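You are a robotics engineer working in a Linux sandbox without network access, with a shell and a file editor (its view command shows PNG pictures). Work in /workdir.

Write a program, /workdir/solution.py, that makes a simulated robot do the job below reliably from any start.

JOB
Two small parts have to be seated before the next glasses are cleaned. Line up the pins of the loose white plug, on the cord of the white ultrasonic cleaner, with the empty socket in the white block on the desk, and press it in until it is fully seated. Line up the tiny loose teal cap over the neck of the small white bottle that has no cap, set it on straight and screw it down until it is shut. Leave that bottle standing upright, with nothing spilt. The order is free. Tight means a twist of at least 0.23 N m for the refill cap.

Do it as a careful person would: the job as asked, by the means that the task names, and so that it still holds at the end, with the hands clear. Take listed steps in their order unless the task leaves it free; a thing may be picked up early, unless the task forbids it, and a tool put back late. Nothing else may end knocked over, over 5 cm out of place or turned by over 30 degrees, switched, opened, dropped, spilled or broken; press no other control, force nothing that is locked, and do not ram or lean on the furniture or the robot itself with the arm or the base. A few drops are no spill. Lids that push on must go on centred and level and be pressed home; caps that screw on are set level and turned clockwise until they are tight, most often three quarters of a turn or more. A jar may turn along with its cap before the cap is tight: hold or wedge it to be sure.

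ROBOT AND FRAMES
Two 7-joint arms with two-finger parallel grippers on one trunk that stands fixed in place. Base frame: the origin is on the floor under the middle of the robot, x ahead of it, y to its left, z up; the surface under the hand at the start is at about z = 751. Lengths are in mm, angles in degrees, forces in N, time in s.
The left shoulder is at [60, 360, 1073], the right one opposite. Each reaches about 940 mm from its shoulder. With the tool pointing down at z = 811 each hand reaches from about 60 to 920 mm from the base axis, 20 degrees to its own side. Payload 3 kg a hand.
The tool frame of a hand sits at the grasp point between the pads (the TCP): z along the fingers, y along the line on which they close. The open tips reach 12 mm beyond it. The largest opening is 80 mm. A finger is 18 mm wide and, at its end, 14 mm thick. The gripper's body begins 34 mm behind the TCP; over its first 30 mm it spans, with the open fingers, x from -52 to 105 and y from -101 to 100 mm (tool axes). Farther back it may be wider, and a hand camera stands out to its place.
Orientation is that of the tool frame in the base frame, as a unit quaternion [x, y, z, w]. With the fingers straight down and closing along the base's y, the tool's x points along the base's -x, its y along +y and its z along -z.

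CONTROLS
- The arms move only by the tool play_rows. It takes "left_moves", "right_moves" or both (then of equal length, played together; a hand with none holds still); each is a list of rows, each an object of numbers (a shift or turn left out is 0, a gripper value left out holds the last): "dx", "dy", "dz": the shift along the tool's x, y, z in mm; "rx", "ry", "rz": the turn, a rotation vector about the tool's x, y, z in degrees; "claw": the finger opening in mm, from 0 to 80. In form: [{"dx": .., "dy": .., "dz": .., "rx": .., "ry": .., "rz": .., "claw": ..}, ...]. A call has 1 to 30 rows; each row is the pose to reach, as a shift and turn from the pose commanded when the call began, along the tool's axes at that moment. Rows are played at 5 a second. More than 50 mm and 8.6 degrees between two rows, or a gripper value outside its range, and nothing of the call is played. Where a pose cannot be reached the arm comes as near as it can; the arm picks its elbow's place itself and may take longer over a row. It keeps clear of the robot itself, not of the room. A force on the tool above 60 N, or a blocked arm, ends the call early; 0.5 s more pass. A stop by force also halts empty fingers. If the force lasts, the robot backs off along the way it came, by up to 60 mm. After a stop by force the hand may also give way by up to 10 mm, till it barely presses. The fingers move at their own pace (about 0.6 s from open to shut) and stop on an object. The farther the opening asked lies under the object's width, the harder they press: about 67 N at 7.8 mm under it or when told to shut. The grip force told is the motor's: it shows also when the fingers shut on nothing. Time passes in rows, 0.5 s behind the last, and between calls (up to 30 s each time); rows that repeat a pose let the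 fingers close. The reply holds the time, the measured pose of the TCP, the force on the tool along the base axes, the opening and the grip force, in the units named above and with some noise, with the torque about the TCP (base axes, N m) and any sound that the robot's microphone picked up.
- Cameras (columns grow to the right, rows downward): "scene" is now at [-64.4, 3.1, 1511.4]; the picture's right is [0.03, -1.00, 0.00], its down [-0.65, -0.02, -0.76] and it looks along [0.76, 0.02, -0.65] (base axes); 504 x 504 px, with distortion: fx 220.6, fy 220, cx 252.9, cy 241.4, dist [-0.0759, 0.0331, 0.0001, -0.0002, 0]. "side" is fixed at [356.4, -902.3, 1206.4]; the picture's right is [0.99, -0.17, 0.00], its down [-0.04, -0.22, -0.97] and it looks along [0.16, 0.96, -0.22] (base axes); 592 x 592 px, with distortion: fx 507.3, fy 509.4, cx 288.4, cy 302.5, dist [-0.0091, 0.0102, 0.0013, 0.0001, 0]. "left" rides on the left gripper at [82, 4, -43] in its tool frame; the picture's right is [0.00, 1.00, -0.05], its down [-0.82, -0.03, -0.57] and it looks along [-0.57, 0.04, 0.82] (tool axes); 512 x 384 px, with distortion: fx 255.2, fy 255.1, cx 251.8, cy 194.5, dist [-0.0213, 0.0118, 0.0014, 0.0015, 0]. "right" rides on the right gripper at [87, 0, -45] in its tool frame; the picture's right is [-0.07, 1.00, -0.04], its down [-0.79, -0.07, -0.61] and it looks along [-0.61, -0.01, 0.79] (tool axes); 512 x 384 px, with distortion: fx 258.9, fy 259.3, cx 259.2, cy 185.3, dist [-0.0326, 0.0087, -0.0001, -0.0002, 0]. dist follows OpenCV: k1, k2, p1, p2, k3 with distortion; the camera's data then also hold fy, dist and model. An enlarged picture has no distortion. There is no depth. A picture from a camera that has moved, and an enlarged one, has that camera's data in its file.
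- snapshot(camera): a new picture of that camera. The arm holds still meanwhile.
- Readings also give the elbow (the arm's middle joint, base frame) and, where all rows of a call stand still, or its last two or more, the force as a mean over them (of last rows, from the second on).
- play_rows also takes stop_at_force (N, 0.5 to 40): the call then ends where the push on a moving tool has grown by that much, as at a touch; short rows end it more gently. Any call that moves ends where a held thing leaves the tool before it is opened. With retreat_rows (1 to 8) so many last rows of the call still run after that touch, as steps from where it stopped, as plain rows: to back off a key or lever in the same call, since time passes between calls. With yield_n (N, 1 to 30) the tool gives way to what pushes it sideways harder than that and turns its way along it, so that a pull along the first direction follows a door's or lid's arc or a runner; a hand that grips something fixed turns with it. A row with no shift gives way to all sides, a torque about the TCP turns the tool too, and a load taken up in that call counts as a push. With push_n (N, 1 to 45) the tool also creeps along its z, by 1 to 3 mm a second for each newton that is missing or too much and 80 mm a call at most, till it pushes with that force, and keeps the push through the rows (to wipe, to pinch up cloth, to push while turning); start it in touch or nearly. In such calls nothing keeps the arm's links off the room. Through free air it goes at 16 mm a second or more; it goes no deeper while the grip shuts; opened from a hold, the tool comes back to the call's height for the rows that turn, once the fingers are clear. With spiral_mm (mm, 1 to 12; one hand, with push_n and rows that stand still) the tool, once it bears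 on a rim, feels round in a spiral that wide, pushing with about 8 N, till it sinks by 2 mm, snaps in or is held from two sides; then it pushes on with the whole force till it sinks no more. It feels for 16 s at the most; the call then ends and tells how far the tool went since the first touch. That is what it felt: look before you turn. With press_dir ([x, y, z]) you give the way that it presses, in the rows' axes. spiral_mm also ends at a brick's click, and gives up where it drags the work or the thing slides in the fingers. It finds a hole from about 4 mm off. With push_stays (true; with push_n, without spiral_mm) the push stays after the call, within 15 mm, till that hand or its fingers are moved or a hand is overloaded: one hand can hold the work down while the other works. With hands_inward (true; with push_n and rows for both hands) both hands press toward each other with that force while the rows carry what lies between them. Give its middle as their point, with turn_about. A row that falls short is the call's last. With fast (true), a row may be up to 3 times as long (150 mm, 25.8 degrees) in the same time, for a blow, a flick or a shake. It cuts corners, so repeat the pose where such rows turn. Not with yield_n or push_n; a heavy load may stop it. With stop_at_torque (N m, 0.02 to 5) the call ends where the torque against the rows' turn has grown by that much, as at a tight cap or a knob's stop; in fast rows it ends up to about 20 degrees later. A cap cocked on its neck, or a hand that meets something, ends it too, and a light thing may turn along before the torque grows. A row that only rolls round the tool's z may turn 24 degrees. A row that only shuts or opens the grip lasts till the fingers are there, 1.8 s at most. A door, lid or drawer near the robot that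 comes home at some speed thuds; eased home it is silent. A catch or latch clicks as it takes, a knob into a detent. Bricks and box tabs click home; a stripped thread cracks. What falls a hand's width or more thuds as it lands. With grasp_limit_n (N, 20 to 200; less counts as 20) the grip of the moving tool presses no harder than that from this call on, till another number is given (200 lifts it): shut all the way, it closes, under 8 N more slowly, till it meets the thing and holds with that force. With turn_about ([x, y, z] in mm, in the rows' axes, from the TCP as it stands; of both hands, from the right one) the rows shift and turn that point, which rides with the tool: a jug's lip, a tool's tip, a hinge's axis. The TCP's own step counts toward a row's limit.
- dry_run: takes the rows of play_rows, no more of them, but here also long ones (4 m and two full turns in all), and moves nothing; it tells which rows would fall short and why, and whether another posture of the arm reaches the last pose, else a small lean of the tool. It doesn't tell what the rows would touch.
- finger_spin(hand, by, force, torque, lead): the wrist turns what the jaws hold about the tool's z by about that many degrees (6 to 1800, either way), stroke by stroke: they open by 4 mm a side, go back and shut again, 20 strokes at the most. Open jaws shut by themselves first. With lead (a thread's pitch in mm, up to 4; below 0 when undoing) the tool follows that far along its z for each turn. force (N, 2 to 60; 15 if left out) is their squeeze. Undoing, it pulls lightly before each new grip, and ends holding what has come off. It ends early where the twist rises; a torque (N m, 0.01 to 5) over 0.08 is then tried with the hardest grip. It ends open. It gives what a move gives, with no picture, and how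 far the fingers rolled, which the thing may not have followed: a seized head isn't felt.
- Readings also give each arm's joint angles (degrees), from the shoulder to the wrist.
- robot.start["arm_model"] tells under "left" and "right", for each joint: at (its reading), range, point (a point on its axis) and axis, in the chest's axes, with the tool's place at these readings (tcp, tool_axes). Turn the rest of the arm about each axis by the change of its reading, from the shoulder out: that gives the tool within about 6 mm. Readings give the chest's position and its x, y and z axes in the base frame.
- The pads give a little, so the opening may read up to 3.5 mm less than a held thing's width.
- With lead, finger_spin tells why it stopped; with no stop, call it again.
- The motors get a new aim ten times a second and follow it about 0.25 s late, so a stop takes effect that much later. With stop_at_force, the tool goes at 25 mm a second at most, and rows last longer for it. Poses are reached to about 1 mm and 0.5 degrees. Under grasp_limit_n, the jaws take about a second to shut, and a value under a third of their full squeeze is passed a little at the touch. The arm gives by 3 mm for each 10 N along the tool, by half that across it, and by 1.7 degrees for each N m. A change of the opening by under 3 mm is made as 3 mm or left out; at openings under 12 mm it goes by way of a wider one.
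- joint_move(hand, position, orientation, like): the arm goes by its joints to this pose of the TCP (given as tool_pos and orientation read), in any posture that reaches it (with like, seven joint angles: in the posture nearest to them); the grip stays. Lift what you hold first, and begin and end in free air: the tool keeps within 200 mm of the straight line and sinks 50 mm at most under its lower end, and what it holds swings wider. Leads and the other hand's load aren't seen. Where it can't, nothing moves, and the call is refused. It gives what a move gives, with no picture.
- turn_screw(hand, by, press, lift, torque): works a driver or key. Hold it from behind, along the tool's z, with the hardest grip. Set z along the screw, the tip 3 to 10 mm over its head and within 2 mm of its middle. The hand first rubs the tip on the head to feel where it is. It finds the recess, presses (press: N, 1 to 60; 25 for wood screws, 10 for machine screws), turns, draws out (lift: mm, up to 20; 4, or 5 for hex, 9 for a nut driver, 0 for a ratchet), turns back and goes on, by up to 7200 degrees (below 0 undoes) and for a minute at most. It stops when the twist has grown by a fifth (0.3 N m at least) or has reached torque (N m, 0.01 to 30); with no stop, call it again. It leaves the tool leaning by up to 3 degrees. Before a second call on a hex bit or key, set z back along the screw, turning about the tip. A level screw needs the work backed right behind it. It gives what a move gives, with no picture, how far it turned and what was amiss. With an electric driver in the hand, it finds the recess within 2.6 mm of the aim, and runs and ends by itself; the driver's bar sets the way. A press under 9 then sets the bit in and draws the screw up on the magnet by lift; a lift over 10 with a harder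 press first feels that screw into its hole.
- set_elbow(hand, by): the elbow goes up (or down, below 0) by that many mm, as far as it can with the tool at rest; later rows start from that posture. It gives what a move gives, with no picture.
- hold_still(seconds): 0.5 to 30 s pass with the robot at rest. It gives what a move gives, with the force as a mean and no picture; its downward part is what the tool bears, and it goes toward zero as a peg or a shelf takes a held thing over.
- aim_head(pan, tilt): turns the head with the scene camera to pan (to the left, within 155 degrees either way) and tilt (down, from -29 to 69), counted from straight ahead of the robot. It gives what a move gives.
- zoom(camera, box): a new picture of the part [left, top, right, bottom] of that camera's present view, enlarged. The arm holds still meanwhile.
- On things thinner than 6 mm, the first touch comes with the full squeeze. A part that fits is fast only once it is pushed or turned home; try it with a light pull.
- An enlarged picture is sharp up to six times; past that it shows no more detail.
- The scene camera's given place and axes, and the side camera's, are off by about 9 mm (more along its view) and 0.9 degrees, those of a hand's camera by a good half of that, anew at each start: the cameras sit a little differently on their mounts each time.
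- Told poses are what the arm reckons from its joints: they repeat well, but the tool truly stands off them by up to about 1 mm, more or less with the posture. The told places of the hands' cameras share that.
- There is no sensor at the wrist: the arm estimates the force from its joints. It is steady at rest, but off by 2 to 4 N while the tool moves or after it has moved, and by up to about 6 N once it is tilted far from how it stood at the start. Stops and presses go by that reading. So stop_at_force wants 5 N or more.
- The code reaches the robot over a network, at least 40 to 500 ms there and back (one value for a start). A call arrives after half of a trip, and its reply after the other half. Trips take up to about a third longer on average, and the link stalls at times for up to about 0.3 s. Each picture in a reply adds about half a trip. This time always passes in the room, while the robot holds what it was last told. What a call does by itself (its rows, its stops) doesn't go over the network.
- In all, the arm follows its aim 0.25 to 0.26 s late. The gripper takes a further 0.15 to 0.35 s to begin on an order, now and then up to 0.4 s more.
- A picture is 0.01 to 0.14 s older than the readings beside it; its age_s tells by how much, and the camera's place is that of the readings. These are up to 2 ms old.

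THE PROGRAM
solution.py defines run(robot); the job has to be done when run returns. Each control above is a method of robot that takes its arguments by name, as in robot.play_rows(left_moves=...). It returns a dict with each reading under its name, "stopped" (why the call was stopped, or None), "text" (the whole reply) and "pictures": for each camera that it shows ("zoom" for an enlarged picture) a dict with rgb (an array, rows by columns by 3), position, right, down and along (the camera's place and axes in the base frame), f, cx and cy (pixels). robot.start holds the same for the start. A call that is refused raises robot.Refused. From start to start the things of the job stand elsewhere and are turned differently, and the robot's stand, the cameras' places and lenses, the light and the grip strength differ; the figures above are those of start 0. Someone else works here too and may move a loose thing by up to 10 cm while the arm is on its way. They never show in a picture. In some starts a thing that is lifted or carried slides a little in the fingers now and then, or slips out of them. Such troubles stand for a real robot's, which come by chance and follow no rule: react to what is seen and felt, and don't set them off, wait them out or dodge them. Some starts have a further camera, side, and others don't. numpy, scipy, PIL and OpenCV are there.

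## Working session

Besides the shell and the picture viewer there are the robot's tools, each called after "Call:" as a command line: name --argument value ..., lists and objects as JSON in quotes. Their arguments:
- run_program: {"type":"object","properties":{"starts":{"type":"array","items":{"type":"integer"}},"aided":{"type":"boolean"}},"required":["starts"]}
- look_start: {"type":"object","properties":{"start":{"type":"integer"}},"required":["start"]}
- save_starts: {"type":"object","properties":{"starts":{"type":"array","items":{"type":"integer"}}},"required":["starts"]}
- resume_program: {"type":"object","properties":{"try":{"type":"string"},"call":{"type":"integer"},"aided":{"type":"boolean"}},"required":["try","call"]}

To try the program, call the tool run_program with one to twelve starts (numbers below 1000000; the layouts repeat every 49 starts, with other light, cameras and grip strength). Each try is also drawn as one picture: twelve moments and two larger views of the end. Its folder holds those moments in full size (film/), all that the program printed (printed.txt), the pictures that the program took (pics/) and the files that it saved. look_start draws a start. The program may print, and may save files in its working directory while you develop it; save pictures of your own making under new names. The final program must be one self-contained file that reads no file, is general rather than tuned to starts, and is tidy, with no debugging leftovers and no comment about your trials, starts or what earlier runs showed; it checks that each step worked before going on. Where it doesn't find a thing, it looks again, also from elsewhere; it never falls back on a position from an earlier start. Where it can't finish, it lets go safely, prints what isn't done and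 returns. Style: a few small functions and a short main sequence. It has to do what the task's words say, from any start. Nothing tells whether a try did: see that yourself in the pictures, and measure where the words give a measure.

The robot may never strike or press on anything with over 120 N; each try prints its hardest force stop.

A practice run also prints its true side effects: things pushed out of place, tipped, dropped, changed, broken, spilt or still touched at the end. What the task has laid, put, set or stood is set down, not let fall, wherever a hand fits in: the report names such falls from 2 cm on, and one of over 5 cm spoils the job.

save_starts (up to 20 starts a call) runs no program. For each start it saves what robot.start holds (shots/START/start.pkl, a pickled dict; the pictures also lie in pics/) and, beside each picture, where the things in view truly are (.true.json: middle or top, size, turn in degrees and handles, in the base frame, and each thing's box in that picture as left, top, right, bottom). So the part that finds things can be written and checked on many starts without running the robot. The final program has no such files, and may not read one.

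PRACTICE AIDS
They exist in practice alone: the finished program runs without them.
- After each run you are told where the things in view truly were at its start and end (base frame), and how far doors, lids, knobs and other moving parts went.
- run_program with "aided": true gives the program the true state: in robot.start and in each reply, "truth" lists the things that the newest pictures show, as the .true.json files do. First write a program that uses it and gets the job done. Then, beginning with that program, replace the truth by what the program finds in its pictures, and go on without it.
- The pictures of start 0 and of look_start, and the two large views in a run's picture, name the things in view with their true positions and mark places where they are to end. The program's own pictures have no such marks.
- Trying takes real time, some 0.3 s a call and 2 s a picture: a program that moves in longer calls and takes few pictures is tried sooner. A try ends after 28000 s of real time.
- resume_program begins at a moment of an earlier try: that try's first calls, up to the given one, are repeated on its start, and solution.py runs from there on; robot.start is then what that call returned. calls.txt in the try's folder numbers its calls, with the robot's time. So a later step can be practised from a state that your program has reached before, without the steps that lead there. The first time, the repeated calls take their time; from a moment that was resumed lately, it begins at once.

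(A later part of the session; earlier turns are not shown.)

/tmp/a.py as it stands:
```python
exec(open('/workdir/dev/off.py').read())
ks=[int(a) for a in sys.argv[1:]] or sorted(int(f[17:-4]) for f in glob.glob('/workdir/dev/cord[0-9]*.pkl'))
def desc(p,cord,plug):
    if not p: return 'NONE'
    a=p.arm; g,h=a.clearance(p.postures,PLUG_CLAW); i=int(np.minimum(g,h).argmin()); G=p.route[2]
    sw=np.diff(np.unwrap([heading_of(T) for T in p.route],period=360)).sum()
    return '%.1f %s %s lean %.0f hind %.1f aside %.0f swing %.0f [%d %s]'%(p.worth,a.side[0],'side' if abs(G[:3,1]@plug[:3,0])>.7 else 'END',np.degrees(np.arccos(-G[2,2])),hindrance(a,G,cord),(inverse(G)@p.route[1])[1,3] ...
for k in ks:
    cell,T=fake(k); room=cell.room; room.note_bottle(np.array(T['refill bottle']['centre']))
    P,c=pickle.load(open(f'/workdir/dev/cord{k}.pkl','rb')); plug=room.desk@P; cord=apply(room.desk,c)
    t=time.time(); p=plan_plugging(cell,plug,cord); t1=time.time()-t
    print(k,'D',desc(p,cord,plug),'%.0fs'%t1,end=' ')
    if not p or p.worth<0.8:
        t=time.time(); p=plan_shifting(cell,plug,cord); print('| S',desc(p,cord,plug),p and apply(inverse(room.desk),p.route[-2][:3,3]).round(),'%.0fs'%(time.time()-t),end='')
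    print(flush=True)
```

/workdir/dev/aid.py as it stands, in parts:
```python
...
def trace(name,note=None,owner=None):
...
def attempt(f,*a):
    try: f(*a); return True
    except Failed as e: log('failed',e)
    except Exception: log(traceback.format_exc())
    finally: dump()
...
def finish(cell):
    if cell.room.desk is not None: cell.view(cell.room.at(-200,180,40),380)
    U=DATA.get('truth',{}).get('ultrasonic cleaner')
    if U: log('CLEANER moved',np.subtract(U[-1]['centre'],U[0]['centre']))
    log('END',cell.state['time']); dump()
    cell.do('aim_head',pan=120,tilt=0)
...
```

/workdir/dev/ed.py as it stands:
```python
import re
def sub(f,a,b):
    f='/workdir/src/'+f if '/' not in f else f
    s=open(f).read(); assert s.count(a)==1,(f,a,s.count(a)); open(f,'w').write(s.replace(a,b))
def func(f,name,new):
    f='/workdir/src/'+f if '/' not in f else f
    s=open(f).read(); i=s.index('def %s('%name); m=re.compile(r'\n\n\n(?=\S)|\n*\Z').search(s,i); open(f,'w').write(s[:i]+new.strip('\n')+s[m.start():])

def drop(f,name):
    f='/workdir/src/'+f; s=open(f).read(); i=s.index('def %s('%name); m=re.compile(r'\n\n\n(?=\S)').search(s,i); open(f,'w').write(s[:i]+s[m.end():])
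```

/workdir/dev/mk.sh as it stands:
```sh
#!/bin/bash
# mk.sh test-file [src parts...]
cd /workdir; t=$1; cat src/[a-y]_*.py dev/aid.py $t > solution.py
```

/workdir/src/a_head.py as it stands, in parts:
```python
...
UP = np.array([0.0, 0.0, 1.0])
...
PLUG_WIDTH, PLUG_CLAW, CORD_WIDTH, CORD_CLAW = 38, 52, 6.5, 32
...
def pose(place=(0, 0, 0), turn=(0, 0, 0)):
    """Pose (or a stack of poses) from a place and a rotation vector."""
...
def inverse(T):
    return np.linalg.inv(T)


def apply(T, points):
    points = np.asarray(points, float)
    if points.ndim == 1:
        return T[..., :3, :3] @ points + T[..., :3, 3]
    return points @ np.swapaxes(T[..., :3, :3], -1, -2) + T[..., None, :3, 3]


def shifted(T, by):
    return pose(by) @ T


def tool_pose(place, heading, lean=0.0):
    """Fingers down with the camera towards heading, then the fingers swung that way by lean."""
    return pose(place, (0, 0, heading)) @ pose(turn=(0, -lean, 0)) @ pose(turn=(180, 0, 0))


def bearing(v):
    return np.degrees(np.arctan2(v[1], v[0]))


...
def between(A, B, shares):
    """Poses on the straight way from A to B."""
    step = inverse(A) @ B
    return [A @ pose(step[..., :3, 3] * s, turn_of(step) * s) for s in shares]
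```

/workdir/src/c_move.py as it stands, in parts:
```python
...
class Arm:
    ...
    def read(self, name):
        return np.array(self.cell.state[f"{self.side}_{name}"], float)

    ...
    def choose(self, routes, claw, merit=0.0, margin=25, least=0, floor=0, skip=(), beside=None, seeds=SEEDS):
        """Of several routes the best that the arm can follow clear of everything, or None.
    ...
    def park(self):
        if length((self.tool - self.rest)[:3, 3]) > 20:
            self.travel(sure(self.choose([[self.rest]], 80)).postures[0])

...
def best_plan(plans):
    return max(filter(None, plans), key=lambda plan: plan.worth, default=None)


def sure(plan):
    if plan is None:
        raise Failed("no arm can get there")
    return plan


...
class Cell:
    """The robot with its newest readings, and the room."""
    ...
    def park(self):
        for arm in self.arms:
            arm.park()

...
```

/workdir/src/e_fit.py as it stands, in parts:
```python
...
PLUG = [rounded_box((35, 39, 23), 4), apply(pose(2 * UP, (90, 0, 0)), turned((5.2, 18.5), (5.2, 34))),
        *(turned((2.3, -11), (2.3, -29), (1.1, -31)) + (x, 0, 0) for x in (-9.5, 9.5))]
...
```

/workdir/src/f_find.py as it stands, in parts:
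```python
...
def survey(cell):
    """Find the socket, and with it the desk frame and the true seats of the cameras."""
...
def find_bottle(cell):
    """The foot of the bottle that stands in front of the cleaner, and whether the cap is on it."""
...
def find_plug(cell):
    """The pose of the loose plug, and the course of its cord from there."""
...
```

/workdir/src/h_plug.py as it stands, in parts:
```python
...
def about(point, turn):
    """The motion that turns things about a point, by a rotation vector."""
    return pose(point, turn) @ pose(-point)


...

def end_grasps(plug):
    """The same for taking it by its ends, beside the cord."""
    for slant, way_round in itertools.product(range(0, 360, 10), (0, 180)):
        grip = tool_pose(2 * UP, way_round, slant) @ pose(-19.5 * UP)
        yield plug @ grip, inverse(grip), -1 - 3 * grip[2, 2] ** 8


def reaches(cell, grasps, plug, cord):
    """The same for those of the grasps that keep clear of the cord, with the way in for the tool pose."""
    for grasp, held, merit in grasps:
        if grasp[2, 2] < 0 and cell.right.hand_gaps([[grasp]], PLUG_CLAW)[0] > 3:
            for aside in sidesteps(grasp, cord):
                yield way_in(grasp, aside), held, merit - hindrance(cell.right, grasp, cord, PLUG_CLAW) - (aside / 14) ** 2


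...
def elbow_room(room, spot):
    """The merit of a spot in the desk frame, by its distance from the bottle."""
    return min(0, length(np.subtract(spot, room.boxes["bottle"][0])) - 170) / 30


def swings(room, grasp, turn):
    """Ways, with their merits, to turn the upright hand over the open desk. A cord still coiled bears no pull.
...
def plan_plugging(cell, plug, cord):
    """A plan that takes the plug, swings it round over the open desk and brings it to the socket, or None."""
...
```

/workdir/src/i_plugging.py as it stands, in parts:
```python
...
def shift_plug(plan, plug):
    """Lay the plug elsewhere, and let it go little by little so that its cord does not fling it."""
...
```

View /tmp/m.png

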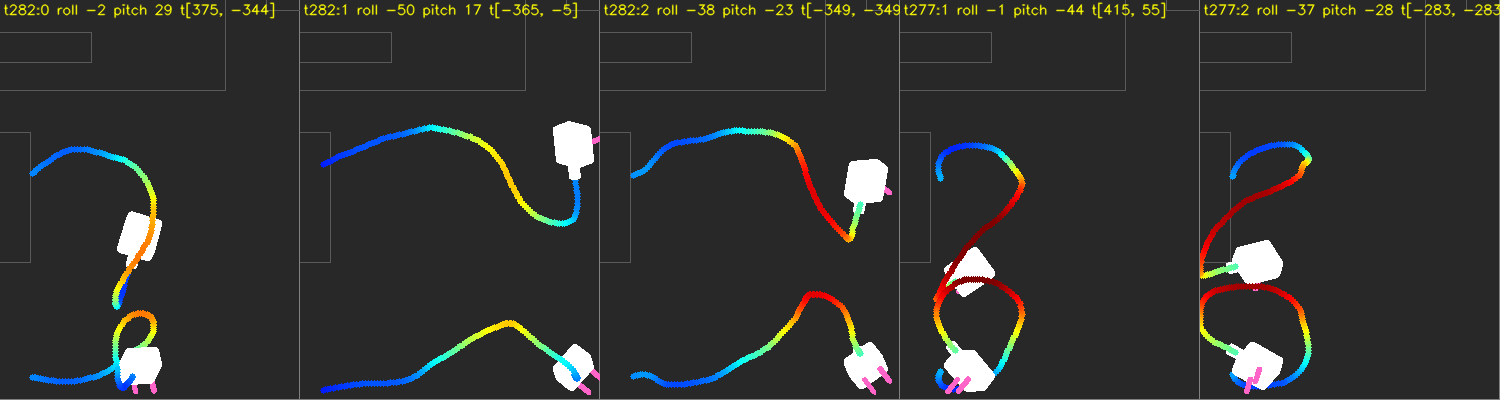

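```bash
cd /workdir && cat > dev/t12.py <<'EOF'
def plan_exp(cell, plug, cord, back, angles):
    room=cell.room; routes, merits = [], []
    for way, held, merit in reaches(cell, end_grasps(plug), plug, cord):
        side=np.sign(apply(inverse(plug) @ way[1], -20 * UP)[0])
        for angle in angles:
          place=about(apply(plug,(0,-back,0)),-side*angle*UP)@plug
          for pitch in (22,0,-18,-40):
            rest=pose(place[:3,3],(bearing(place[:3,1])-90)*UP)@pose(turn=(pitch,0,0))
            rest=shifted(rest,-(apply(rest, np.concatenate(PLUG))[:, 2].min() - room.desk[2, 3] - 1)*UP)
            put = rest @ inverse(held); spot=(inverse(room.desk)@rest)[:3,3]
            routes.append([*way, shifted(way[2], 15 * UP), shifted(put, 15 * UP), put, put @ pose(-75 * UP)])
            merits.append(merit - abs(angle-angles[0])/20 - (22-pitch)/20 + elbow_room(room,spot) - max(0, cell.room.desk[2, 3] + 17 - put[2, 3]))
    return best_plan(arm.choose(routes, PLUG_CLAW, merits, margin=20, least=3) for arm in cell.arms)
trace('plan_exp',_pd)
def run(robot):
    cell=Cell(robot)
    def go():
        survey(cell); find_bottle(cell)
        for k in range(3):
            plug,cord=find_plug(cell); cell.right.park()
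            p=plan_plugging(cell,plug,cord)
            if (p and p.worth>0) or k==2: break
            attempt(lambda: shift_plug(sure(plan_exp(cell,plug,cord,90,(60,45))),plug))
    attempt(go); finish(cell)
EOF
dev/mk.sh dev/t12.py
```

```text
(no output)
```

Call:
run_program --starts '[282,288,263,277]' --aided true

```text
start 282: the program ran to its end; ended at 342 s after 232 calls; force stops 0; side effects: none; picture: runs/065_start282/film.png
truly, at the start (base frame, mm): ultrasonic cleaner plug middle [582.0, 34.0, 760.0], turned -102.0 degrees; socket middle [825.0, -130.0, 819.0], turned -86.0 degrees; refill bottle middle [426.0, 176.0, 791.0], turned 172.0 degrees; keyboard middle [797.0, 194.0, 1027.0], turned -84.0 degrees; cleaner lid middle [614.0, 252.0, 832.0], turned to -0.0 degrees (shut 0.0, open 98.0); cleaner start button middle [556.0, 188.0, 823.0], slid to -0.0 (shut 0.0, open 2.0); ultrasonic cleaner cord middle [591.0, 59.0, 778.0]; refill cap middle [424.0, -40.0, 746.0], turned -30.0 degrees; refill cap middle [535.0, 534.0, 840.0], turned -61.0 degrees; ultrasonic cleaner middle [603.0, 251.0, 781.0], turned -86.0 degrees; monitor screen middle [887.0, 592.0, 1246.0], turned to -0.0 degrees (shut 0.0, open 15.0); empty refill bottle middle [535.0, 534.0, 792.0], turned -61.0 degrees
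truly, at the end (base frame, mm): ultrasonic cleaner plug middle [514.0, 3.0, 756.0], turned -107.0 degrees; socket middle [825.0, -130.0, 819.0], turned -86.0 degrees; refill bottle middle [426.0, 176.0, 791.0], turned 172.0 degrees; refill cap middle [535.0, 534.0, 840.0], turned -61.0 degrees; measuring jug middle [337.0, 615.0, 811.0], turned -77.0 degrees; empty refill bottle middle [535.0, 534.0, 792.0], turned -61.0 degrees
truly, parts that move: cleaner lid turns from 0 (shut) to 98 (open) degrees: -0 at the start, -0 to -0 on the way, -0 at the end; cleaner start button slides from 0 (shut) to 2 (open) mm: -0 at the start, -0 to -0 on the way, -0 at the end; monitor screen turns from 0 (shut) to 15 (open) degrees: -0 at the start, -0 to -0 on the way, -0 at the end; reading glasses left temple turns from 84 (shut) to 0 (open) degrees: 0 at the start, 0 to 0 on the way, 0 at the end; desk lamp switch slides from 0 (shut) to 2 (open) mm: -0 at the start, -0 to -0 on the way, -0 at the end; reading glasses right temple turns from 88 (shut) to 0 (open) degrees: 0 at the start, 0 to 0 on the way, 0 at the end; top pedestal drawer slides from 0 (shut) to 455 (open) mm: 0 at the start, 0 to 0 on the way, 0 at the end; upper controller button slides from 0 (shut) to 2 (open) mm: -0 at the start, -0 to -0 on the way, -0 at the end

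start 288: the program ran to its end; ended at 323 s after 233 calls; force stops 0; side effects: none; picture: runs/065_start288/film.png
truly, at the start (base frame, mm): ultrasonic cleaner plug middle [621.0, -76.0, 780.0], turned -66.0 degrees; socket middle [841.0, -188.0, 837.0], turned -96.0 degrees; refill bottle middle [349.0, -60.0, 809.0], turned 92.0 degrees; cleaner start button middle [627.0, 169.0, 841.0], slid to -0.0 (shut 0.0, open 2.0); cleaner lid middle [694.0, 223.0, 850.0], turned to -0.0 degrees (shut 0.0, open 98.0); keyboard middle [865.0, 136.0, 1047.0], turned -94.0 degrees; ultrasonic cleaner middle [683.0, 224.0, 800.0], turned -96.0 degrees
truly, at the end (base frame, mm): ultrasonic cleaner plug middle [546.0, -3.0, 776.0], turned -84.0 degrees; socket middle [841.0, -188.0, 837.0], turned -96.0 degrees; refill bottle middle [349.0, -60.0, 809.0], turned 92.0 degrees; refill cap middle [655.0, 532.0, 858.0], turned -94.0 degrees; measuring jug middle [534.0, 678.0, 830.0], turned -114.0 degrees
truly, parts that move: cleaner start button slides from 0 (shut) to 2 (open) mm: -0 at the start, -0 to -0 on the way, -0 at the end; cleaner lid turns from 0 (shut) to 98 (open) degrees: -0 at the start, -0 to -0 on the way, -0 at the end; reading glasses left temple turns from 84 (shut) to 0 (open) degrees: 0 at the start, 0 to 0 on the way, 0 at the end; desk lamp switch slides from 0 (shut) to 2 (open) mm: -0 at the start, -0 to -0 on the way, -0 at the end; reading glasses right temple turns from 88 (shut) to 0 (open) degrees: 0 at the start, 0 to 0 on the way, 0 at the end; top pedestal drawer slides from 0 (shut) to 455 (open) mm: 0 at the start, 0 to 0 on the way, 0 at the end

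start 263: the program ran to its end; ended at 328 s after 236 calls; force stops 0; side effects: none; picture: runs/065_start263/film.png
truly, at the start (base frame, mm): ultrasonic cleaner plug middle [631.0, 20.0, 764.0], turned -33.0 degrees; socket middle [796.0, -62.0, 822.0], turned -87.0 degrees; refill bottle middle [342.0, 104.0, 794.0], turned -75.0 degrees; keyboard middle [779.0, 270.0, 1032.0], turned -81.0 degrees; cleaner lid middle [587.0, 322.0, 836.0], turned to -0.0 degrees (shut 0.0, open 98.0); cleaner start button middle [529.0, 258.0, 826.0], slid to -0.0 (shut 0.0, open 2.0); ultrasonic cleaner middle [576.0, 321.0, 785.0], turned -87.0 degrees; reading glasses middle [730.0, 231.0, 765.0], turned -79.0 degrees; ultrasonic cleaner cord middle [629.0, 64.0, 772.0]; refill cap middle [507.0, 623.0, 843.0], turned -91.0 degrees; reading glasses right temple middle [799.0, 308.0, 764.0], turned to 0.0 degrees (shut 88.0, open 0.0); lens brush middle [605.0, 539.0, 750.0], turned 15.0 degrees
truly, at the end (base frame, mm): ultrasonic cleaner plug middle [541.0, 44.0, 762.0], turned -44.0 degrees; socket middle [796.0, -62.0, 822.0], turned -87.0 degrees; refill bottle middle [342.0, 104.0, 794.0], turned -75.0 degrees; refill cap middle [507.0, 623.0, 843.0], turned -91.0 degrees; cleaner lid middle [587.0, 322.0, 836.0], turned to -0.0 degrees (shut 0.0, open 98.0); empty refill bottle middle [507.0, 623.0, 796.0], turned -91.0 degrees
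truly, parts that move: cleaner lid turns from 0 (shut) to 98 (open) degrees: -0 at the start, -0 to -0 on the way, -0 at the end; cleaner start button slides from 0 (shut) to 2 (open) mm: -0 at the start, -0 to -0 on the way, -0 at the end; reading glasses right temple turns from 88 (shut) to 0 (open) degrees: 0 at the start, 0 to 0 on the way, 0 at the end; reading glasses left temple turns from 84 (shut) to 0 (open) degrees: 0 at the start, 0 to 0 on the way, 0 at the end; desk lamp switch slides from 0 (shut) to 2 (open) mm: -0 at the start, -0 to -0 on the way, -0 at the end; top pedestal drawer slides from 0 (shut) to 455 (open) mm: 0 at the start, 0 to 0 on the way, 0 at the end

start 277: the program ran to its end; ended at 314 s after 162 calls; force stops 0; side effects: none; picture: runs/065_start277/film.png
truly, at the start (base frame, mm): ultrasonic cleaner plug middle [702.0, -15.0, 774.0], turned -154.0 degrees; socket middle [951.0, -277.0, 837.0], turned -96.0 degrees; refill bottle middle [553.0, 68.0, 809.0], turned -103.0 degrees; cleaner start button middle [736.0, 80.0, 841.0], slid to -0.0 (shut 0.0, open 2.0); cleaner lid middle [803.0, 134.0, 850.0], turned to -0.0 degrees (shut 0.0, open 98.0); ultrasonic cleaner middle [792.0, 135.0, 799.0], turned -96.0 degrees; refill cap middle [590.0, -137.0, 764.0], turned -72.0 degrees; ultrasonic cleaner cord middle [763.0, -30.0, 824.0]; refill cap middle [777.0, 437.0, 858.0], turned -81.0 degrees
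truly, at the end (base frame, mm): ultrasonic cleaner plug middle [702.0, -15.0, 774.0], turned -154.0 degrees; socket middle [951.0, -277.0, 837.0], turned -96.0 degrees; refill bottle middle [553.0, 68.0, 809.0], turned -103.0 degrees; measuring jug middle [619.0, 561.0, 829.0], turned -139.0 degrees
truly, parts that move: cleaner start button slides from 0 (shut) to 2 (open) mm: -0 at the start, -0 to -0 on the way, -0 at the end; cleaner lid turns from 0 (shut) to 98 (open) degrees: -0 at the start, -0 to -0 on the way, -0 at the end; reading glasses left temple turns from 84 (shut) to 0 (open) degrees: 0 at the start, 0 to 0 on the way, 0 at the end; desk lamp switch slides from 0 (shut) to 2 (open) mm: -0 at the start, -0 to -0 on the way, -0 at the end; reading glasses right temple turns from 88 (shut) to 0 (open) degrees: 0 at the start, 0 to 0 on the way, 0 at the end
```

```bash
cd /workdir && python dev/s3.py 065; python dev/tops.py 065_start282:1 065_start282:2 065_start288:1 065_start288:2 065_start263:1 065_start263:2 062_start263:1 062_start288:1 062_start282:1
```

```text
065_start263:
  #91 z0.95 fit 0.93 e(1.07l){END l44 r-40 h0.0 a-0 w60} c0.92 c0.9 shift
  #159 z0.35 fit 0.93 e(0.82l){END l10 r-60 h0.0 a0 w60} c0.94 c0.95 shift
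  #229 z0.35 fit 0.93
  cleaner [0. 0. 0.]
065_start277:
  #89 z0.71 fit 0.94 p(-10.67r){side^H l13 r6 h5.8 a24 w-99}
  #122 z0.71 fit 0.93 p(-10.77r){side^H l13 r6 h5.9 a24 w-99}
  #155 z0.71 fit 0.94 p(-10.66r){side^H l13 r6 h5.8 a24 w-99}
  cleaner [0. 0. 0.]
065_start282:
  #88 z0.88 fit 0.94 e(1.28l){END l46 r40 h0.0 a0 w-60} c0.86 c0.81 shift
  #157 z0.76 fit 0.94 p(-0.92r){side l21 r35 h0.5 a-0 w79} e(1.51l){END l35 r50 h0.0 a-0 w-60} c0.96 c0.93 shift
  #225 z0.75 fit 0.89
  cleaner [0. 0. 0.]
065_start288:
  #95 z1. fit 0.90 e(1.32r){END l36 r-40 h0.0 a0 w60} c0.85 c0.84 shift
  #160 z0.71 fit 0.95 e(0.46r){END l33 r-50 h0.0 a0 w60} c0.93 c0.88 shift
  #226 z0.41 fit 0.94
  cleaner [0. 0. 0.]
```

View /tmp/m.png

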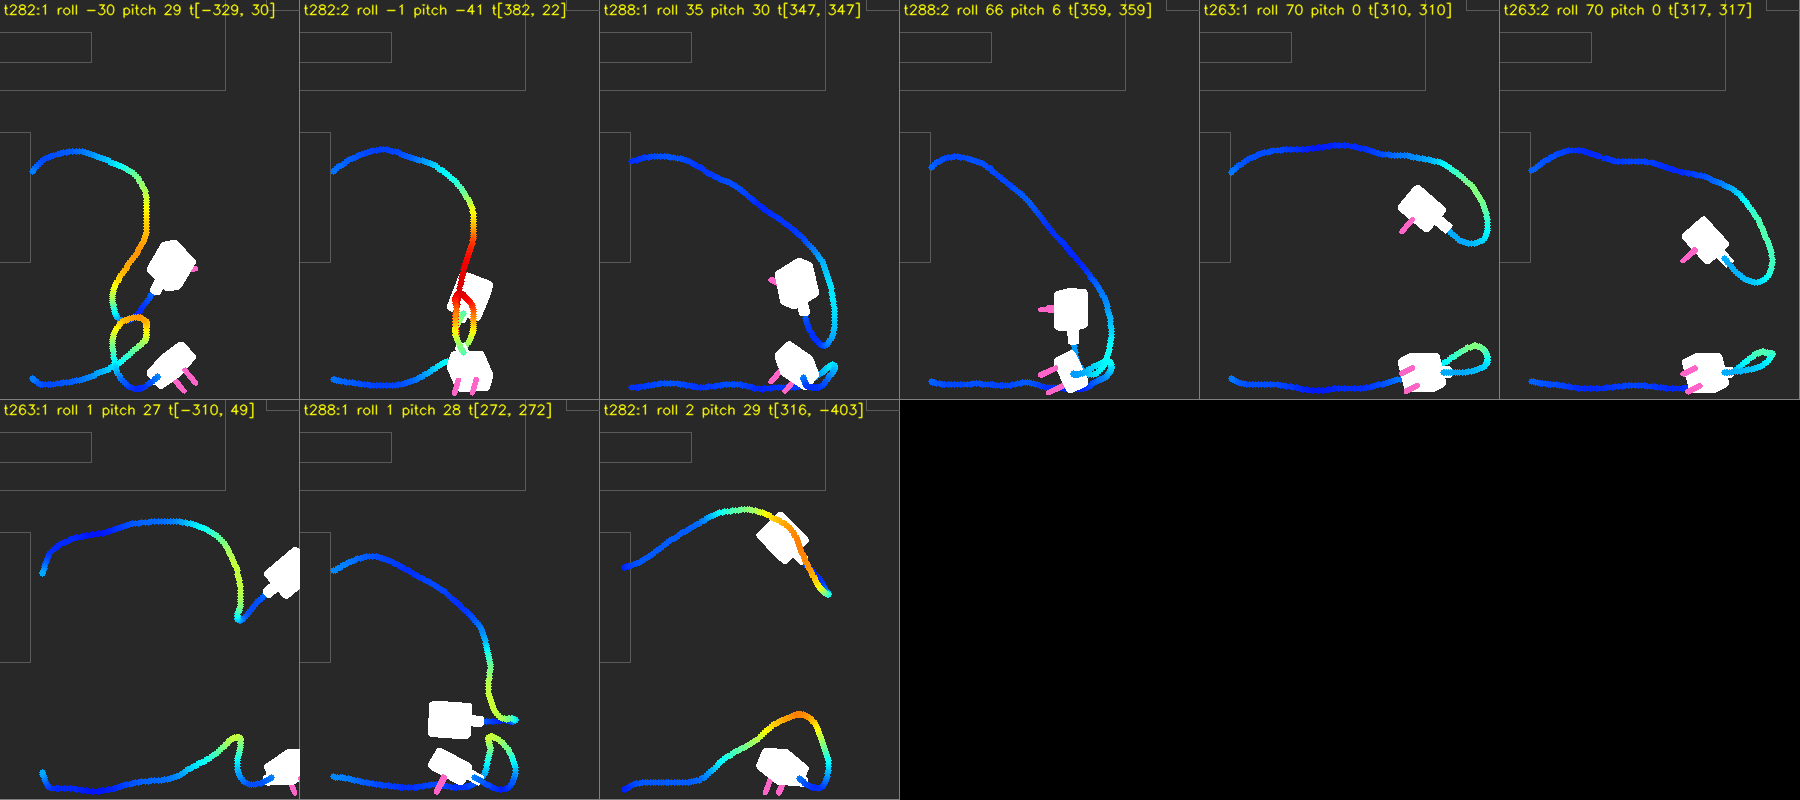

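```bash
cd /workdir && cat > dev/t12.py <<'EOF'
def plan_exp(cell, plug, cord, back, angles, over):
    room=cell.room; routes, merits = [], []
    for way, held, merit in reaches(cell, end_grasps(plug), plug, cord):
        side=np.sign(apply(inverse(plug) @ way[1], -20 * UP)[0])
        for angle in angles:
          place=about(apply(plug,(0,-back,0)),-side*angle*UP)@plug
          for pitch in (26,0):
            rest=pose(place[:3,3],(bearing(place[:3,1])-90)*UP)@pose(turn=(pitch,0,0))
            rest=shifted(rest,-(apply(rest, np.concatenate(PLUG))[:, 2].min() - room.desk[2, 3] - 1)*UP)
            put = rest @ inverse(held); spot=(inverse(room.desk)@rest)[:3,3]
            for swing,ease in list(swings(room,way[2],-side*over))[:27:3]:
              mid=between(swing[-1],shifted(put,30*UP),[.5])[0]
              routes.append([*way, shifted(way[2], 15 * UP), *swing, mid, shifted(put, 15 * UP), put, put @ pose(-75 * UP)])
              merits.append(merit + ease - abs(angle-angles[0])/20 - (26-pitch)/20 + elbow_room(room,spot) - max(0, cell.room.desk[2, 3] + 17 - put[2, 3]))
    return best_plan(arm.choose(routes, PLUG_CLAW, merits, margin=20, least=3) for arm in cell.arms)
trace('plan_exp',_pd)
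def run(robot):
    cell=Cell(robot)
    def go():
        survey(cell); find_bottle(cell)
        for k in range(2):
            plug,cord=find_plug(cell); cell.right.park()
            p=plan_plugging(cell,plug,cord)
            if (p and p.worth>0) or k==1: break
            attempt(lambda: shift_plug(sure(plan_exp(cell,plug,cord,50,(110,90,70),220)),plug))
    attempt(go); finish(cell)
EOF
dev/mk.sh dev/t12.py
```

```text
(no output)
```

Call:
run_program --starts '[282,288,263]' --aided true

```text
start 282: the program ran to its end; ended at 236 s after 161 calls; force stops 0; side effects: none; picture: runs/066_start282/film.png
truly, at the start (base frame, mm): ultrasonic cleaner plug middle [582.0, 34.0, 760.0], turned -102.0 degrees; socket middle [825.0, -130.0, 819.0], turned -86.0 degrees; refill bottle middle [426.0, 176.0, 791.0], turned 172.0 degrees; keyboard middle [797.0, 194.0, 1027.0], turned -84.0 degrees; cleaner lid middle [614.0, 252.0, 832.0], turned to -0.0 degrees (shut 0.0, open 98.0); cleaner start button middle [556.0, 188.0, 823.0], slid to -0.0 (shut 0.0, open 2.0); ultrasonic cleaner cord middle [591.0, 59.0, 778.0]; refill cap middle [424.0, -40.0, 746.0], turned -30.0 degrees; refill cap middle [535.0, 534.0, 840.0], turned -61.0 degrees; ultrasonic cleaner middle [603.0, 251.0, 781.0], turned -86.0 degrees; monitor screen middle [887.0, 592.0, 1246.0], turned to -0.0 degrees (shut 0.0, open 15.0); empty refill bottle middle [535.0, 534.0, 792.0], turned -61.0 degrees
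truly, at the end (base frame, mm): ultrasonic cleaner plug middle [603.0, 34.0, 760.0], turned -93.0 degrees; socket middle [825.0, -130.0, 819.0], turned -86.0 degrees; refill bottle middle [426.0, 176.0, 791.0], turned 172.0 degrees; refill cap middle [535.0, 534.0, 840.0], turned -61.0 degrees; measuring jug middle [337.0, 615.0, 811.0], turned -77.0 degrees; empty refill bottle middle [535.0, 534.0, 792.0], turned -61.0 degrees
truly, parts that move: cleaner lid turns from 0 (shut) to 98 (open) degrees: -0 at the start, -0 to -0 on the way, -0 at the end; cleaner start button slides from 0 (shut) to 2 (open) mm: -0 at the start, -0 to -0 on the way, -0 at the end; monitor screen turns from 0 (shut) to 15 (open) degrees: -0 at the start, -0 to -0 on the way, -0 at the end; reading glasses left temple turns from 84 (shut) to 0 (open) degrees: 0 at the start, 0 to 0 on the way, 0 at the end; desk lamp switch slides from 0 (shut) to 2 (open) mm: -0 at the start, -0 to -0 on the way, -0 at the end; reading glasses right temple turns from 88 (shut) to 0 (open) degrees: 0 at the start, 0 to 0 on the way, 0 at the end; top pedestal drawer slides from 0 (shut) to 455 (open) mm: 0 at the start, 0 to 0 on the way, 0 at the end

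start 288: the program ran to its end; ended at 211 s after 158 calls; force stops 0; side effects: none; picture: runs/066_start288/film.png
truly, at the start (base frame, mm): ultrasonic cleaner plug middle [621.0, -76.0, 780.0], turned -66.0 degrees; socket middle [841.0, -188.0, 837.0], turned -96.0 degrees; refill bottle middle [349.0, -60.0, 809.0], turned 92.0 degrees; cleaner start button middle [627.0, 169.0, 841.0], slid to -0.0 (shut 0.0, open 2.0); cleaner lid middle [694.0, 223.0, 850.0], turned to -0.0 degrees (shut 0.0, open 98.0); keyboard middle [865.0, 136.0, 1047.0], turned -94.0 degrees; ultrasonic cleaner middle [683.0, 224.0, 800.0], turned -96.0 degrees
truly, at the end (base frame, mm): ultrasonic cleaner plug middle [601.0, -62.0, 778.0], turned -60.0 degrees; socket middle [841.0, -188.0, 837.0], turned -96.0 degrees; refill bottle middle [349.0, -60.0, 809.0], turned 92.0 degrees; refill cap middle [470.0, -45.0, 764.0], turned -80.0 degrees; ultrasonic cleaner cord middle [637.0, -27.0, 774.0]; cleaner start button middle [627.0, 169.0, 841.0], slid to -0.0 (shut 0.0, open 2.0); cleaner lid middle [694.0, 223.0, 850.0], turned to -0.0 degrees (shut 0.0, open 98.0); ultrasonic cleaner middle [683.0, 224.0, 800.0], turned -96.0 degrees; reading glasses middle [814.0, 111.0, 782.0], turned -88.0 degrees; keyboard middle [865.0, 136.0, 1047.0], turned -94.0 degrees; refill cap middle [655.0, 532.0, 858.0], turned -94.0 degrees; measuring jug middle [534.0, 678.0, 830.0], turned -114.0 degrees
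truly, parts that move: cleaner start button slides from 0 (shut) to 2 (open) mm: -0 at the start, -0 to -0 on the way, -0 at the end; cleaner lid turns from 0 (shut) to 98 (open) degrees: -0 at the start, -0 to -0 on the way, -0 at the end; reading glasses left temple turns from 84 (shut) to 0 (open) degrees: 0 at the start, 0 to 0 on the way, 0 at the end; desk lamp switch slides from 0 (shut) to 2 (open) mm: -0 at the start, -0 to -0 on the way, -0 at the end; reading glasses right temple turns from 88 (shut) to 0 (open) degrees: 0 at the start, 0 to 0 on the way, 0 at the end; top pedestal drawer slides from 0 (shut) to 455 (open) mm: 0 at the start, 0 to 0 on the way, 0 at the end

start 263: the program ran to its end; ended at 252 s after 175 calls; force stops 0; side effects: none; picture: runs/066_start263/film.png
truly, at the start (base frame, mm): ultrasonic cleaner plug middle [631.0, 20.0, 764.0], turned -33.0 degrees; socket middle [796.0, -62.0, 822.0], turned -87.0 degrees; refill bottle middle [342.0, 104.0, 794.0], turned -75.0 degrees; keyboard middle [779.0, 270.0, 1032.0], turned -81.0 degrees; cleaner lid middle [587.0, 322.0, 836.0], turned to -0.0 degrees (shut 0.0, open 98.0); cleaner start button middle [529.0, 258.0, 826.0], slid to -0.0 (shut 0.0, open 2.0); ultrasonic cleaner middle [576.0, 321.0, 785.0], turned -87.0 degrees; reading glasses middle [730.0, 231.0, 765.0], turned -79.0 degrees; ultrasonic cleaner cord middle [629.0, 64.0, 772.0]; refill cap middle [507.0, 623.0, 843.0], turned -91.0 degrees; reading glasses right temple middle [799.0, 308.0, 764.0], turned to 0.0 degrees (shut 88.0, open 0.0); lens brush middle [605.0, 539.0, 750.0], turned 15.0 degrees
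truly, at the end (base frame, mm): ultrasonic cleaner plug middle [562.0, 11.0, 765.0], turned 73.0 degrees; socket middle [796.0, -62.0, 822.0], turned -87.0 degrees; refill bottle middle [342.0, 104.0, 794.0], turned -75.0 degrees; refill cap middle [507.0, 623.0, 843.0], turned -91.0 degrees; cleaner lid middle [587.0, 322.0, 836.0], turned to -0.0 degrees (shut 0.0, open 98.0); empty refill bottle middle [507.0, 623.0, 796.0], turned -91.0 degrees
truly, parts that move: cleaner lid turns from 0 (shut) to 98 (open) degrees: -0 at the start, -0 to -0 on the way, -0 at the end; cleaner start button slides from 0 (shut) to 2 (open) mm: -0 at the start, -0 to -0 on the way, -0 at the end; reading glasses right temple turns from 88 (shut) to 0 (open) degrees: 0 at the start, 0 to 0 on the way, 0 at the end; reading glasses left temple turns from 84 (shut) to 0 (open) degrees: 0 at the start, 0 to 0 on the way, 0 at the end; desk lamp switch slides from 0 (shut) to 2 (open) mm: -0 at the start, -0 to -0 on the way, -0 at the end; top pedestal drawer slides from 0 (shut) to 455 (open) mm: 0 at the start, 0 to 0 on the way, 0 at the end
```

```bash
cd /workdir && python dev/s3.py 066; python dev/tops.py 066_start282:1 066_start288:1 066_start263:1
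```

```text
066_start263:
  #93 z0.95 fit 0.92 e(-0.49l){END l44 r-40 h0.0 a-0 w90} c0.91 c0.9 shift
  #168 z0.76 fit 0.94 p(2.54r){side l29 r-0 h0.0 a0 w200}
  cleaner [0. 0. 0.]
066_start282:
  #88 z0.88 fit 0.92 e(-3.57l){END^ l45 r40 h0.0 a-0 w-90} c0.95 c0.95
  #154 z0.88 fit 0.92
  cleaner [0. 0. 0.]
066_start288:
  #93 z1. fit 0.91 e(-0.05r){END l27 r-30 h0.0 a0 w110} c0.9 c0.88
  cleaner [0. 0. 0.]Traceback (most recent call last):
  File "/workdir/dev/tops.py", line 15, in <module>
    cell,plug,cord=state(k); I=inverse(cell.room.desk); P=I@plug
                   ~~~~~^^^
  File "<string>", line 11, in state
IndexError: list index out of range
```

```bash
cd /workdir && for s in 282 288 263; do echo == $s; awk '/confirm plug/{n++} n>=2' runs/066_start$s/long.txt | grep -v "^   #.*joint\|zoom" | cut -c1-150 | head -24; done; python dev/tops.py 066_start282:1 066_start263:1
```

```text
== 282
  confirm plug 0.95 [ 0.94  0.39 -0.37] [-0.12  4.25  0.64]
   #113 play_ l 159.4 [568.2, 25.2, 783.3] F [-1.2, 0.9, 0.2] Tz 0.06 0.0 gap 52.0 0.0 [108.  88. -68. 110.  50.  43. 114.] {'stop_at_force': 12} 
   #114 play_ l 160.2 [568.0, 24.8, 783.3] F [-1.5, 1.6, 0.4] Tz -0.03 0.01 gap 52.0 0.1 [108.  88. -68. 110.  49.  42. 113.]  
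   #115 play_ l 161.5 [568.3, 25.9, 782.9] F [-1.8, 2.2, -0.4] Tz 0.03 0.01 gap 52.0 0.0 [108.  88. -68. 110.  49.  42. 113.]  
   #116 play_ l 162.7 [568.3, 24.9, 782.8] F [-1.8, 1.6, -0.8] Tz -0.07 0.01 gap 52.0 0.5 [108.  88. -68. 110.  49.  42. 113.]  
   #117 play_ l 163.9 [569.0, 25.5, 783.1] F [-2.5, 2.6, -0.9] Tz -0.11 0.01 gap 52.0 0.0 [108.  88. -69. 109.  50.  43. 113.]  
   #118 play_ l 165.3 [568.6, 25.7, 782.7] F [-0.8, 3.1, -1.3] Tz -0.03 0.01 gap 0.0 40.1 [108.  88. -69. 110.  50.  43. 113.]  
   #119 play_ l 166.6 [568.6, 25.7, 782.6] F [-0.9, 3.1, -1.6] Tz -0.04 0.01 gap 57.6 0.0 [108.  88. -69. 110.  50.  43. 113.]  
   #120 play_ l 169.4 [531.5, -12.1, 836.2] F [-1.6, 1.9, 0.2] Tz -0.02 0.01 gap 57.6 0.0 [115.  85. -74. 112.  46.  50. 115.]  
#120 shift_plug FAILED the fingers missed what they should take
failed the fingers missed what they should take
#139 spot_plug [588.49  38.49 767.58]  
#154 spot_plug [589.2   40.89 768.2 ]  
#154 fit_plug [598.6  34.7 767.8] z[-0.48  0.    0.88] h86 share 0.92 n4 sc 83 
#154 find_plug [598.6  34.7 767.8] z[-0.48  0.    0.88] h86 | arr(120, 3)  (13s)
#159 plan_plugging  NONE 
CLEANER moved [0. 0. 0.]
END 232.5
   #161 aim_head 
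== 288
  confirm plug 0.88 [-0.79  2.24  0.63] [ 1.24 -0.61  3.31]
   #117 play_ r 156.9 [615.0, -66.8, 808.9] F [-0.5, 1.9, 1.9] Tz 0.08 0.02 gap 52.0 0.1 [ 77.  53. -47. 105.  15.  42.  95.] {'stop_at_force': 12} 
   #118 play_ r 157.7 [614.9, -66.7, 809.1] F [-0.6, 1.6, 1.9] Tz 0.04 -0.14 gap 52.0 0.0 [ 77.  52. -48. 106.  15.  42.  95.]  
   #119 play_ r 158.8 [615.1, -66.8, 809.0] F [0.5, 0.7, 1.4] Tz 0.05 0.07 gap 52.0 0.0 [ 77.  52. -47. 105.  15.  42.  95.]  
   #120 play_ r 160.0 [615.2, -66.8, 809.1] F [0.4, 0.5, 1.2] Tz 0.05 0.02 gap 39.1 64.0 [ 77.  52. -47. 105.  15.  42.  95.]  
   #121 play_ r 161.3 [616.4, -68.3, 823.4] F [-0.9, 2.0, -1.2] Tz 0.06 -0.04 gap 39.1 63.7 [ 78.  51. -48. 106.  14.  42.  94.]  
   #122 play_ r 162.8 [609.3, -62.7, 842.0] F [0.5, -0.7, -0.1] Tz 0.1 0.03 gap 0.0 44.1 [ 62.  38. -36. 109.  31.  43.  74.]  ['stopped in row 5 (rig
   #123 play_ r 164.2 [609.3, -62.6, 842.0] F [0.4, -0.3, 0.0] Tz 0.09 -0.01 gap 58.2 0.1 [ 62.  38. -36. 109.  31.  43.  74.]  
   #124 play_ r 166.1 [609.4, -62.7, 917.6] F [0.2, 0.6, -0.5] Tz 0.13 -0.14 gap 58.2 0.0 [ 65.  30. -40. 109.  25.  50.  78.]  
#124 shift_plug FAILED what the hand carried slipped out or got caught
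failed what the hand carried slipped out or got caught
#141 spot_plug [547.62 -96.55 771.66]  
#156 spot_plug [ 547.23 -101.73  772.84]  
#156 fit_plug FAILED the plug was not found
#156 find_plug FAILED the plug was not found
failed the plug was not found
CLEANER moved [0. 0. 0.]
END 201.2
   #158 aim_head 
== 263
  confirm plug 0.9 [-1.24 -0.4   0.67] [-0.35  2.67 -0.09]
   #117 play_ l 161.4 [616.7, 19.5, 789.0] F [-0.2, -2.7, -1.1] Tz 0.49 0.04 gap 52.0 0.0 [  15.   41.   15.  109. -127.   21.  -75.] {'stop_at_force'
   #118 play_ l 162.2 [615.5, 17.8, 789.5] F [0.2, -1.9, -1.3] Tz 0.34 0.04 gap 52.0 0.2 [  15.   41.   15.  109. -126.   21.  -75.]  
   #119 play_ l 163.3 [615.8, 19.4, 789.3] F [0.4, -2.0, -1.0] Tz 0.29 0.01 gap 52.0 0.1 [  16.   41.   15.  109. -125.   22.  -76.]  
   #120 play_ l 164.5 [616.9, 18.4, 789.2] F [0.5, -2.0, -1.1] Tz 0.32 -0.03 gap 52.0 0.1 [  15.   41.   15.  108. -126.   21.  -75.]  
   #121 play_ l 165.6 [616.6, 18.3, 789.5] F [0.9, -2.6, -1.6] Tz 0.31 -0.03 gap 52.0 0.0 [  15.   41.   15.  109. -126.   21.  -75.]  
   #122 play_ l 167.3 [616.6, 18.4, 789.4] F [0.8, -2.7, -1.4] Tz 0.32 -0.03 gap 39.4 61.8 [  15.   41.   15.  109. -126.   21.  -75.]  
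   #123 play_ l 168.4 [616.1, 19.3, 804.4] F [0.7, -2.4, -2.7] Tz 0.25 -0.03 gap 39.4 61.8 [  15.   39.   15.  110. -125.   20.  -77.]  
   #124 play_ l 170.4 [578.1, 26.1, 827.6] F [-0.2, -1.5, 0.5] Tz -0.02 0.02 gap 39.4 61.8 [  -4.   40.   38.  110.  -36.   42. -157.]  
   #125 play_ l 173.2 [565.3, 29.4, 827.1] F [0.5, -1.7, 1.1] Tz -0.03 -0.04 gap 39.4 62.3 [  8.  34.  26. 114. -23.  37. -91.]  
   #126 play_ l 175.9 [551.4, 31.2, 827.1] F [-0.3, -1.5, 0.5] Tz 0.08 -0.09 gap 39.4 61.9 [ 21.  29.  12. 118. -11.  33. -25.]  
   #127 play_ l 178.7 [539.2, 32.7, 827.5] F [-0.7, -1.4, 0.5] Tz 0.0 -0.08 gap 39.4 62.4 [ 36.  27.  -1. 120.   1.  32.  42.]  
   #128 play_ l 181.2 [551.1, 11.4, 822.0] F [0.2, -1.0, 0.9] Tz 0.07 -0.13 gap 39.2 61.7 [ 32.  44.   8.  90. -15.  74. -13.]  
   #129 play_ l 183.9 [563.8, -12.3, 801.8] F [1.4, -1.9, -0.7] Tz 0.48 -0.09 gap 39.2 61.3 [ 39.  55.  11.  77. -41.  88. -68.]  
   #130 play_ l 185.2 [564.6, -11.3, 787.3] F [1.8, -1.8, 1.4] Tz 0.26 -0.1 gap 39.2 61.2 [ 39.  56.  10.  77. -41.  86. -68.] {'stop_at_force': 7} 
   #131 play_ l 186.5 [564.3, -11.1, 786.9] F [0.9, -2.2, -0.5] Tz 0.24 -0.09 gap 38.9 34.9 [ 39.  56.  10.  77. -41.  86. -68.]  
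   #132 play_ l 187.3 [564.4, -11.1, 786.9] F [1.0, -2.6, 0.0] Tz 0.21 -0.1 gap 45.9 0.1 [ 39.  56.  10.  77. -41.  86. -68.]  
   #133 play_ l 188.5 [564.4, -11.1, 786.9] F [0.9, -2.4, -0.2] Tz 0.22 -0.11 gap 49.9 0.0 [ 39.  56.  10.  77. -41.  86. -68.]  
   #134 play_ l 189.7 [564.4, -11.1, 786.9] F [1.0, -2.5, -0.2] Tz 0.23 -0.11 gap 57.9 0.0 [ 39.  56.  10.  77. -41.  86. -68.]  
   #135 play_ l 191.6 [559.5, -65.2, 838.9] F [1.1, -0.8, -0.7] Tz 0.14 -0.11 gap 57.9 0.0 [ 43.  59.  11.  64. -39.  96. -71.]  
#135 shift_plug   
#153 spot_plug [576.72   5.25 764.71]  
#168 spot_plug [576.63   5.03 765.83]  
#168 fit_plug [565.9   5.4 772.5] z[ 0.36 -0.54  0.76] h-91 share 0.94 n4 sc 119 
```

View /tmp/m.png

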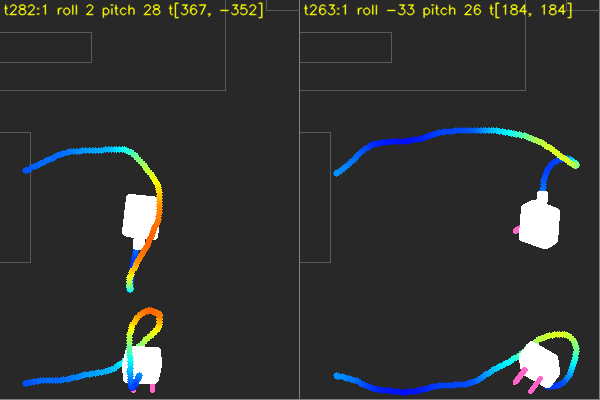

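```bash
cd /workdir && python - <<'EOF'
exec(open('dev/ed.py').read())
func('h_plug.py','end_grasps','''
def end_grasps(plug):
    """The same for taking it by its ends, with a finger's tip or edge next to the cord."""
    face = np.mgrid[-13:14, :1, -7:8].reshape(3, -1).T
    for slant, way_round, back in itertools.product(range(0, 360, 12), (0, 180), ((0, 0, -19.5), (16, 0, -10), (-16, 0, -10))):
        grip = tool_pose(2 * UP, way_round, slant) @ pose(back)
        covered = (abs(apply(inverse(grip), face)[:, ::2] - (0, 3)) < 9).all(1).sum()
        if covered > 25:
            yield plug @ grip, inverse(grip), covered / 40 - 3.5
''')
sub('/workdir/dev/t12.py','50,(110,90,70),220','50,(135,115,155),240')
EOF
dev/mk.sh dev/t12.py
```

```text
(no output)
```

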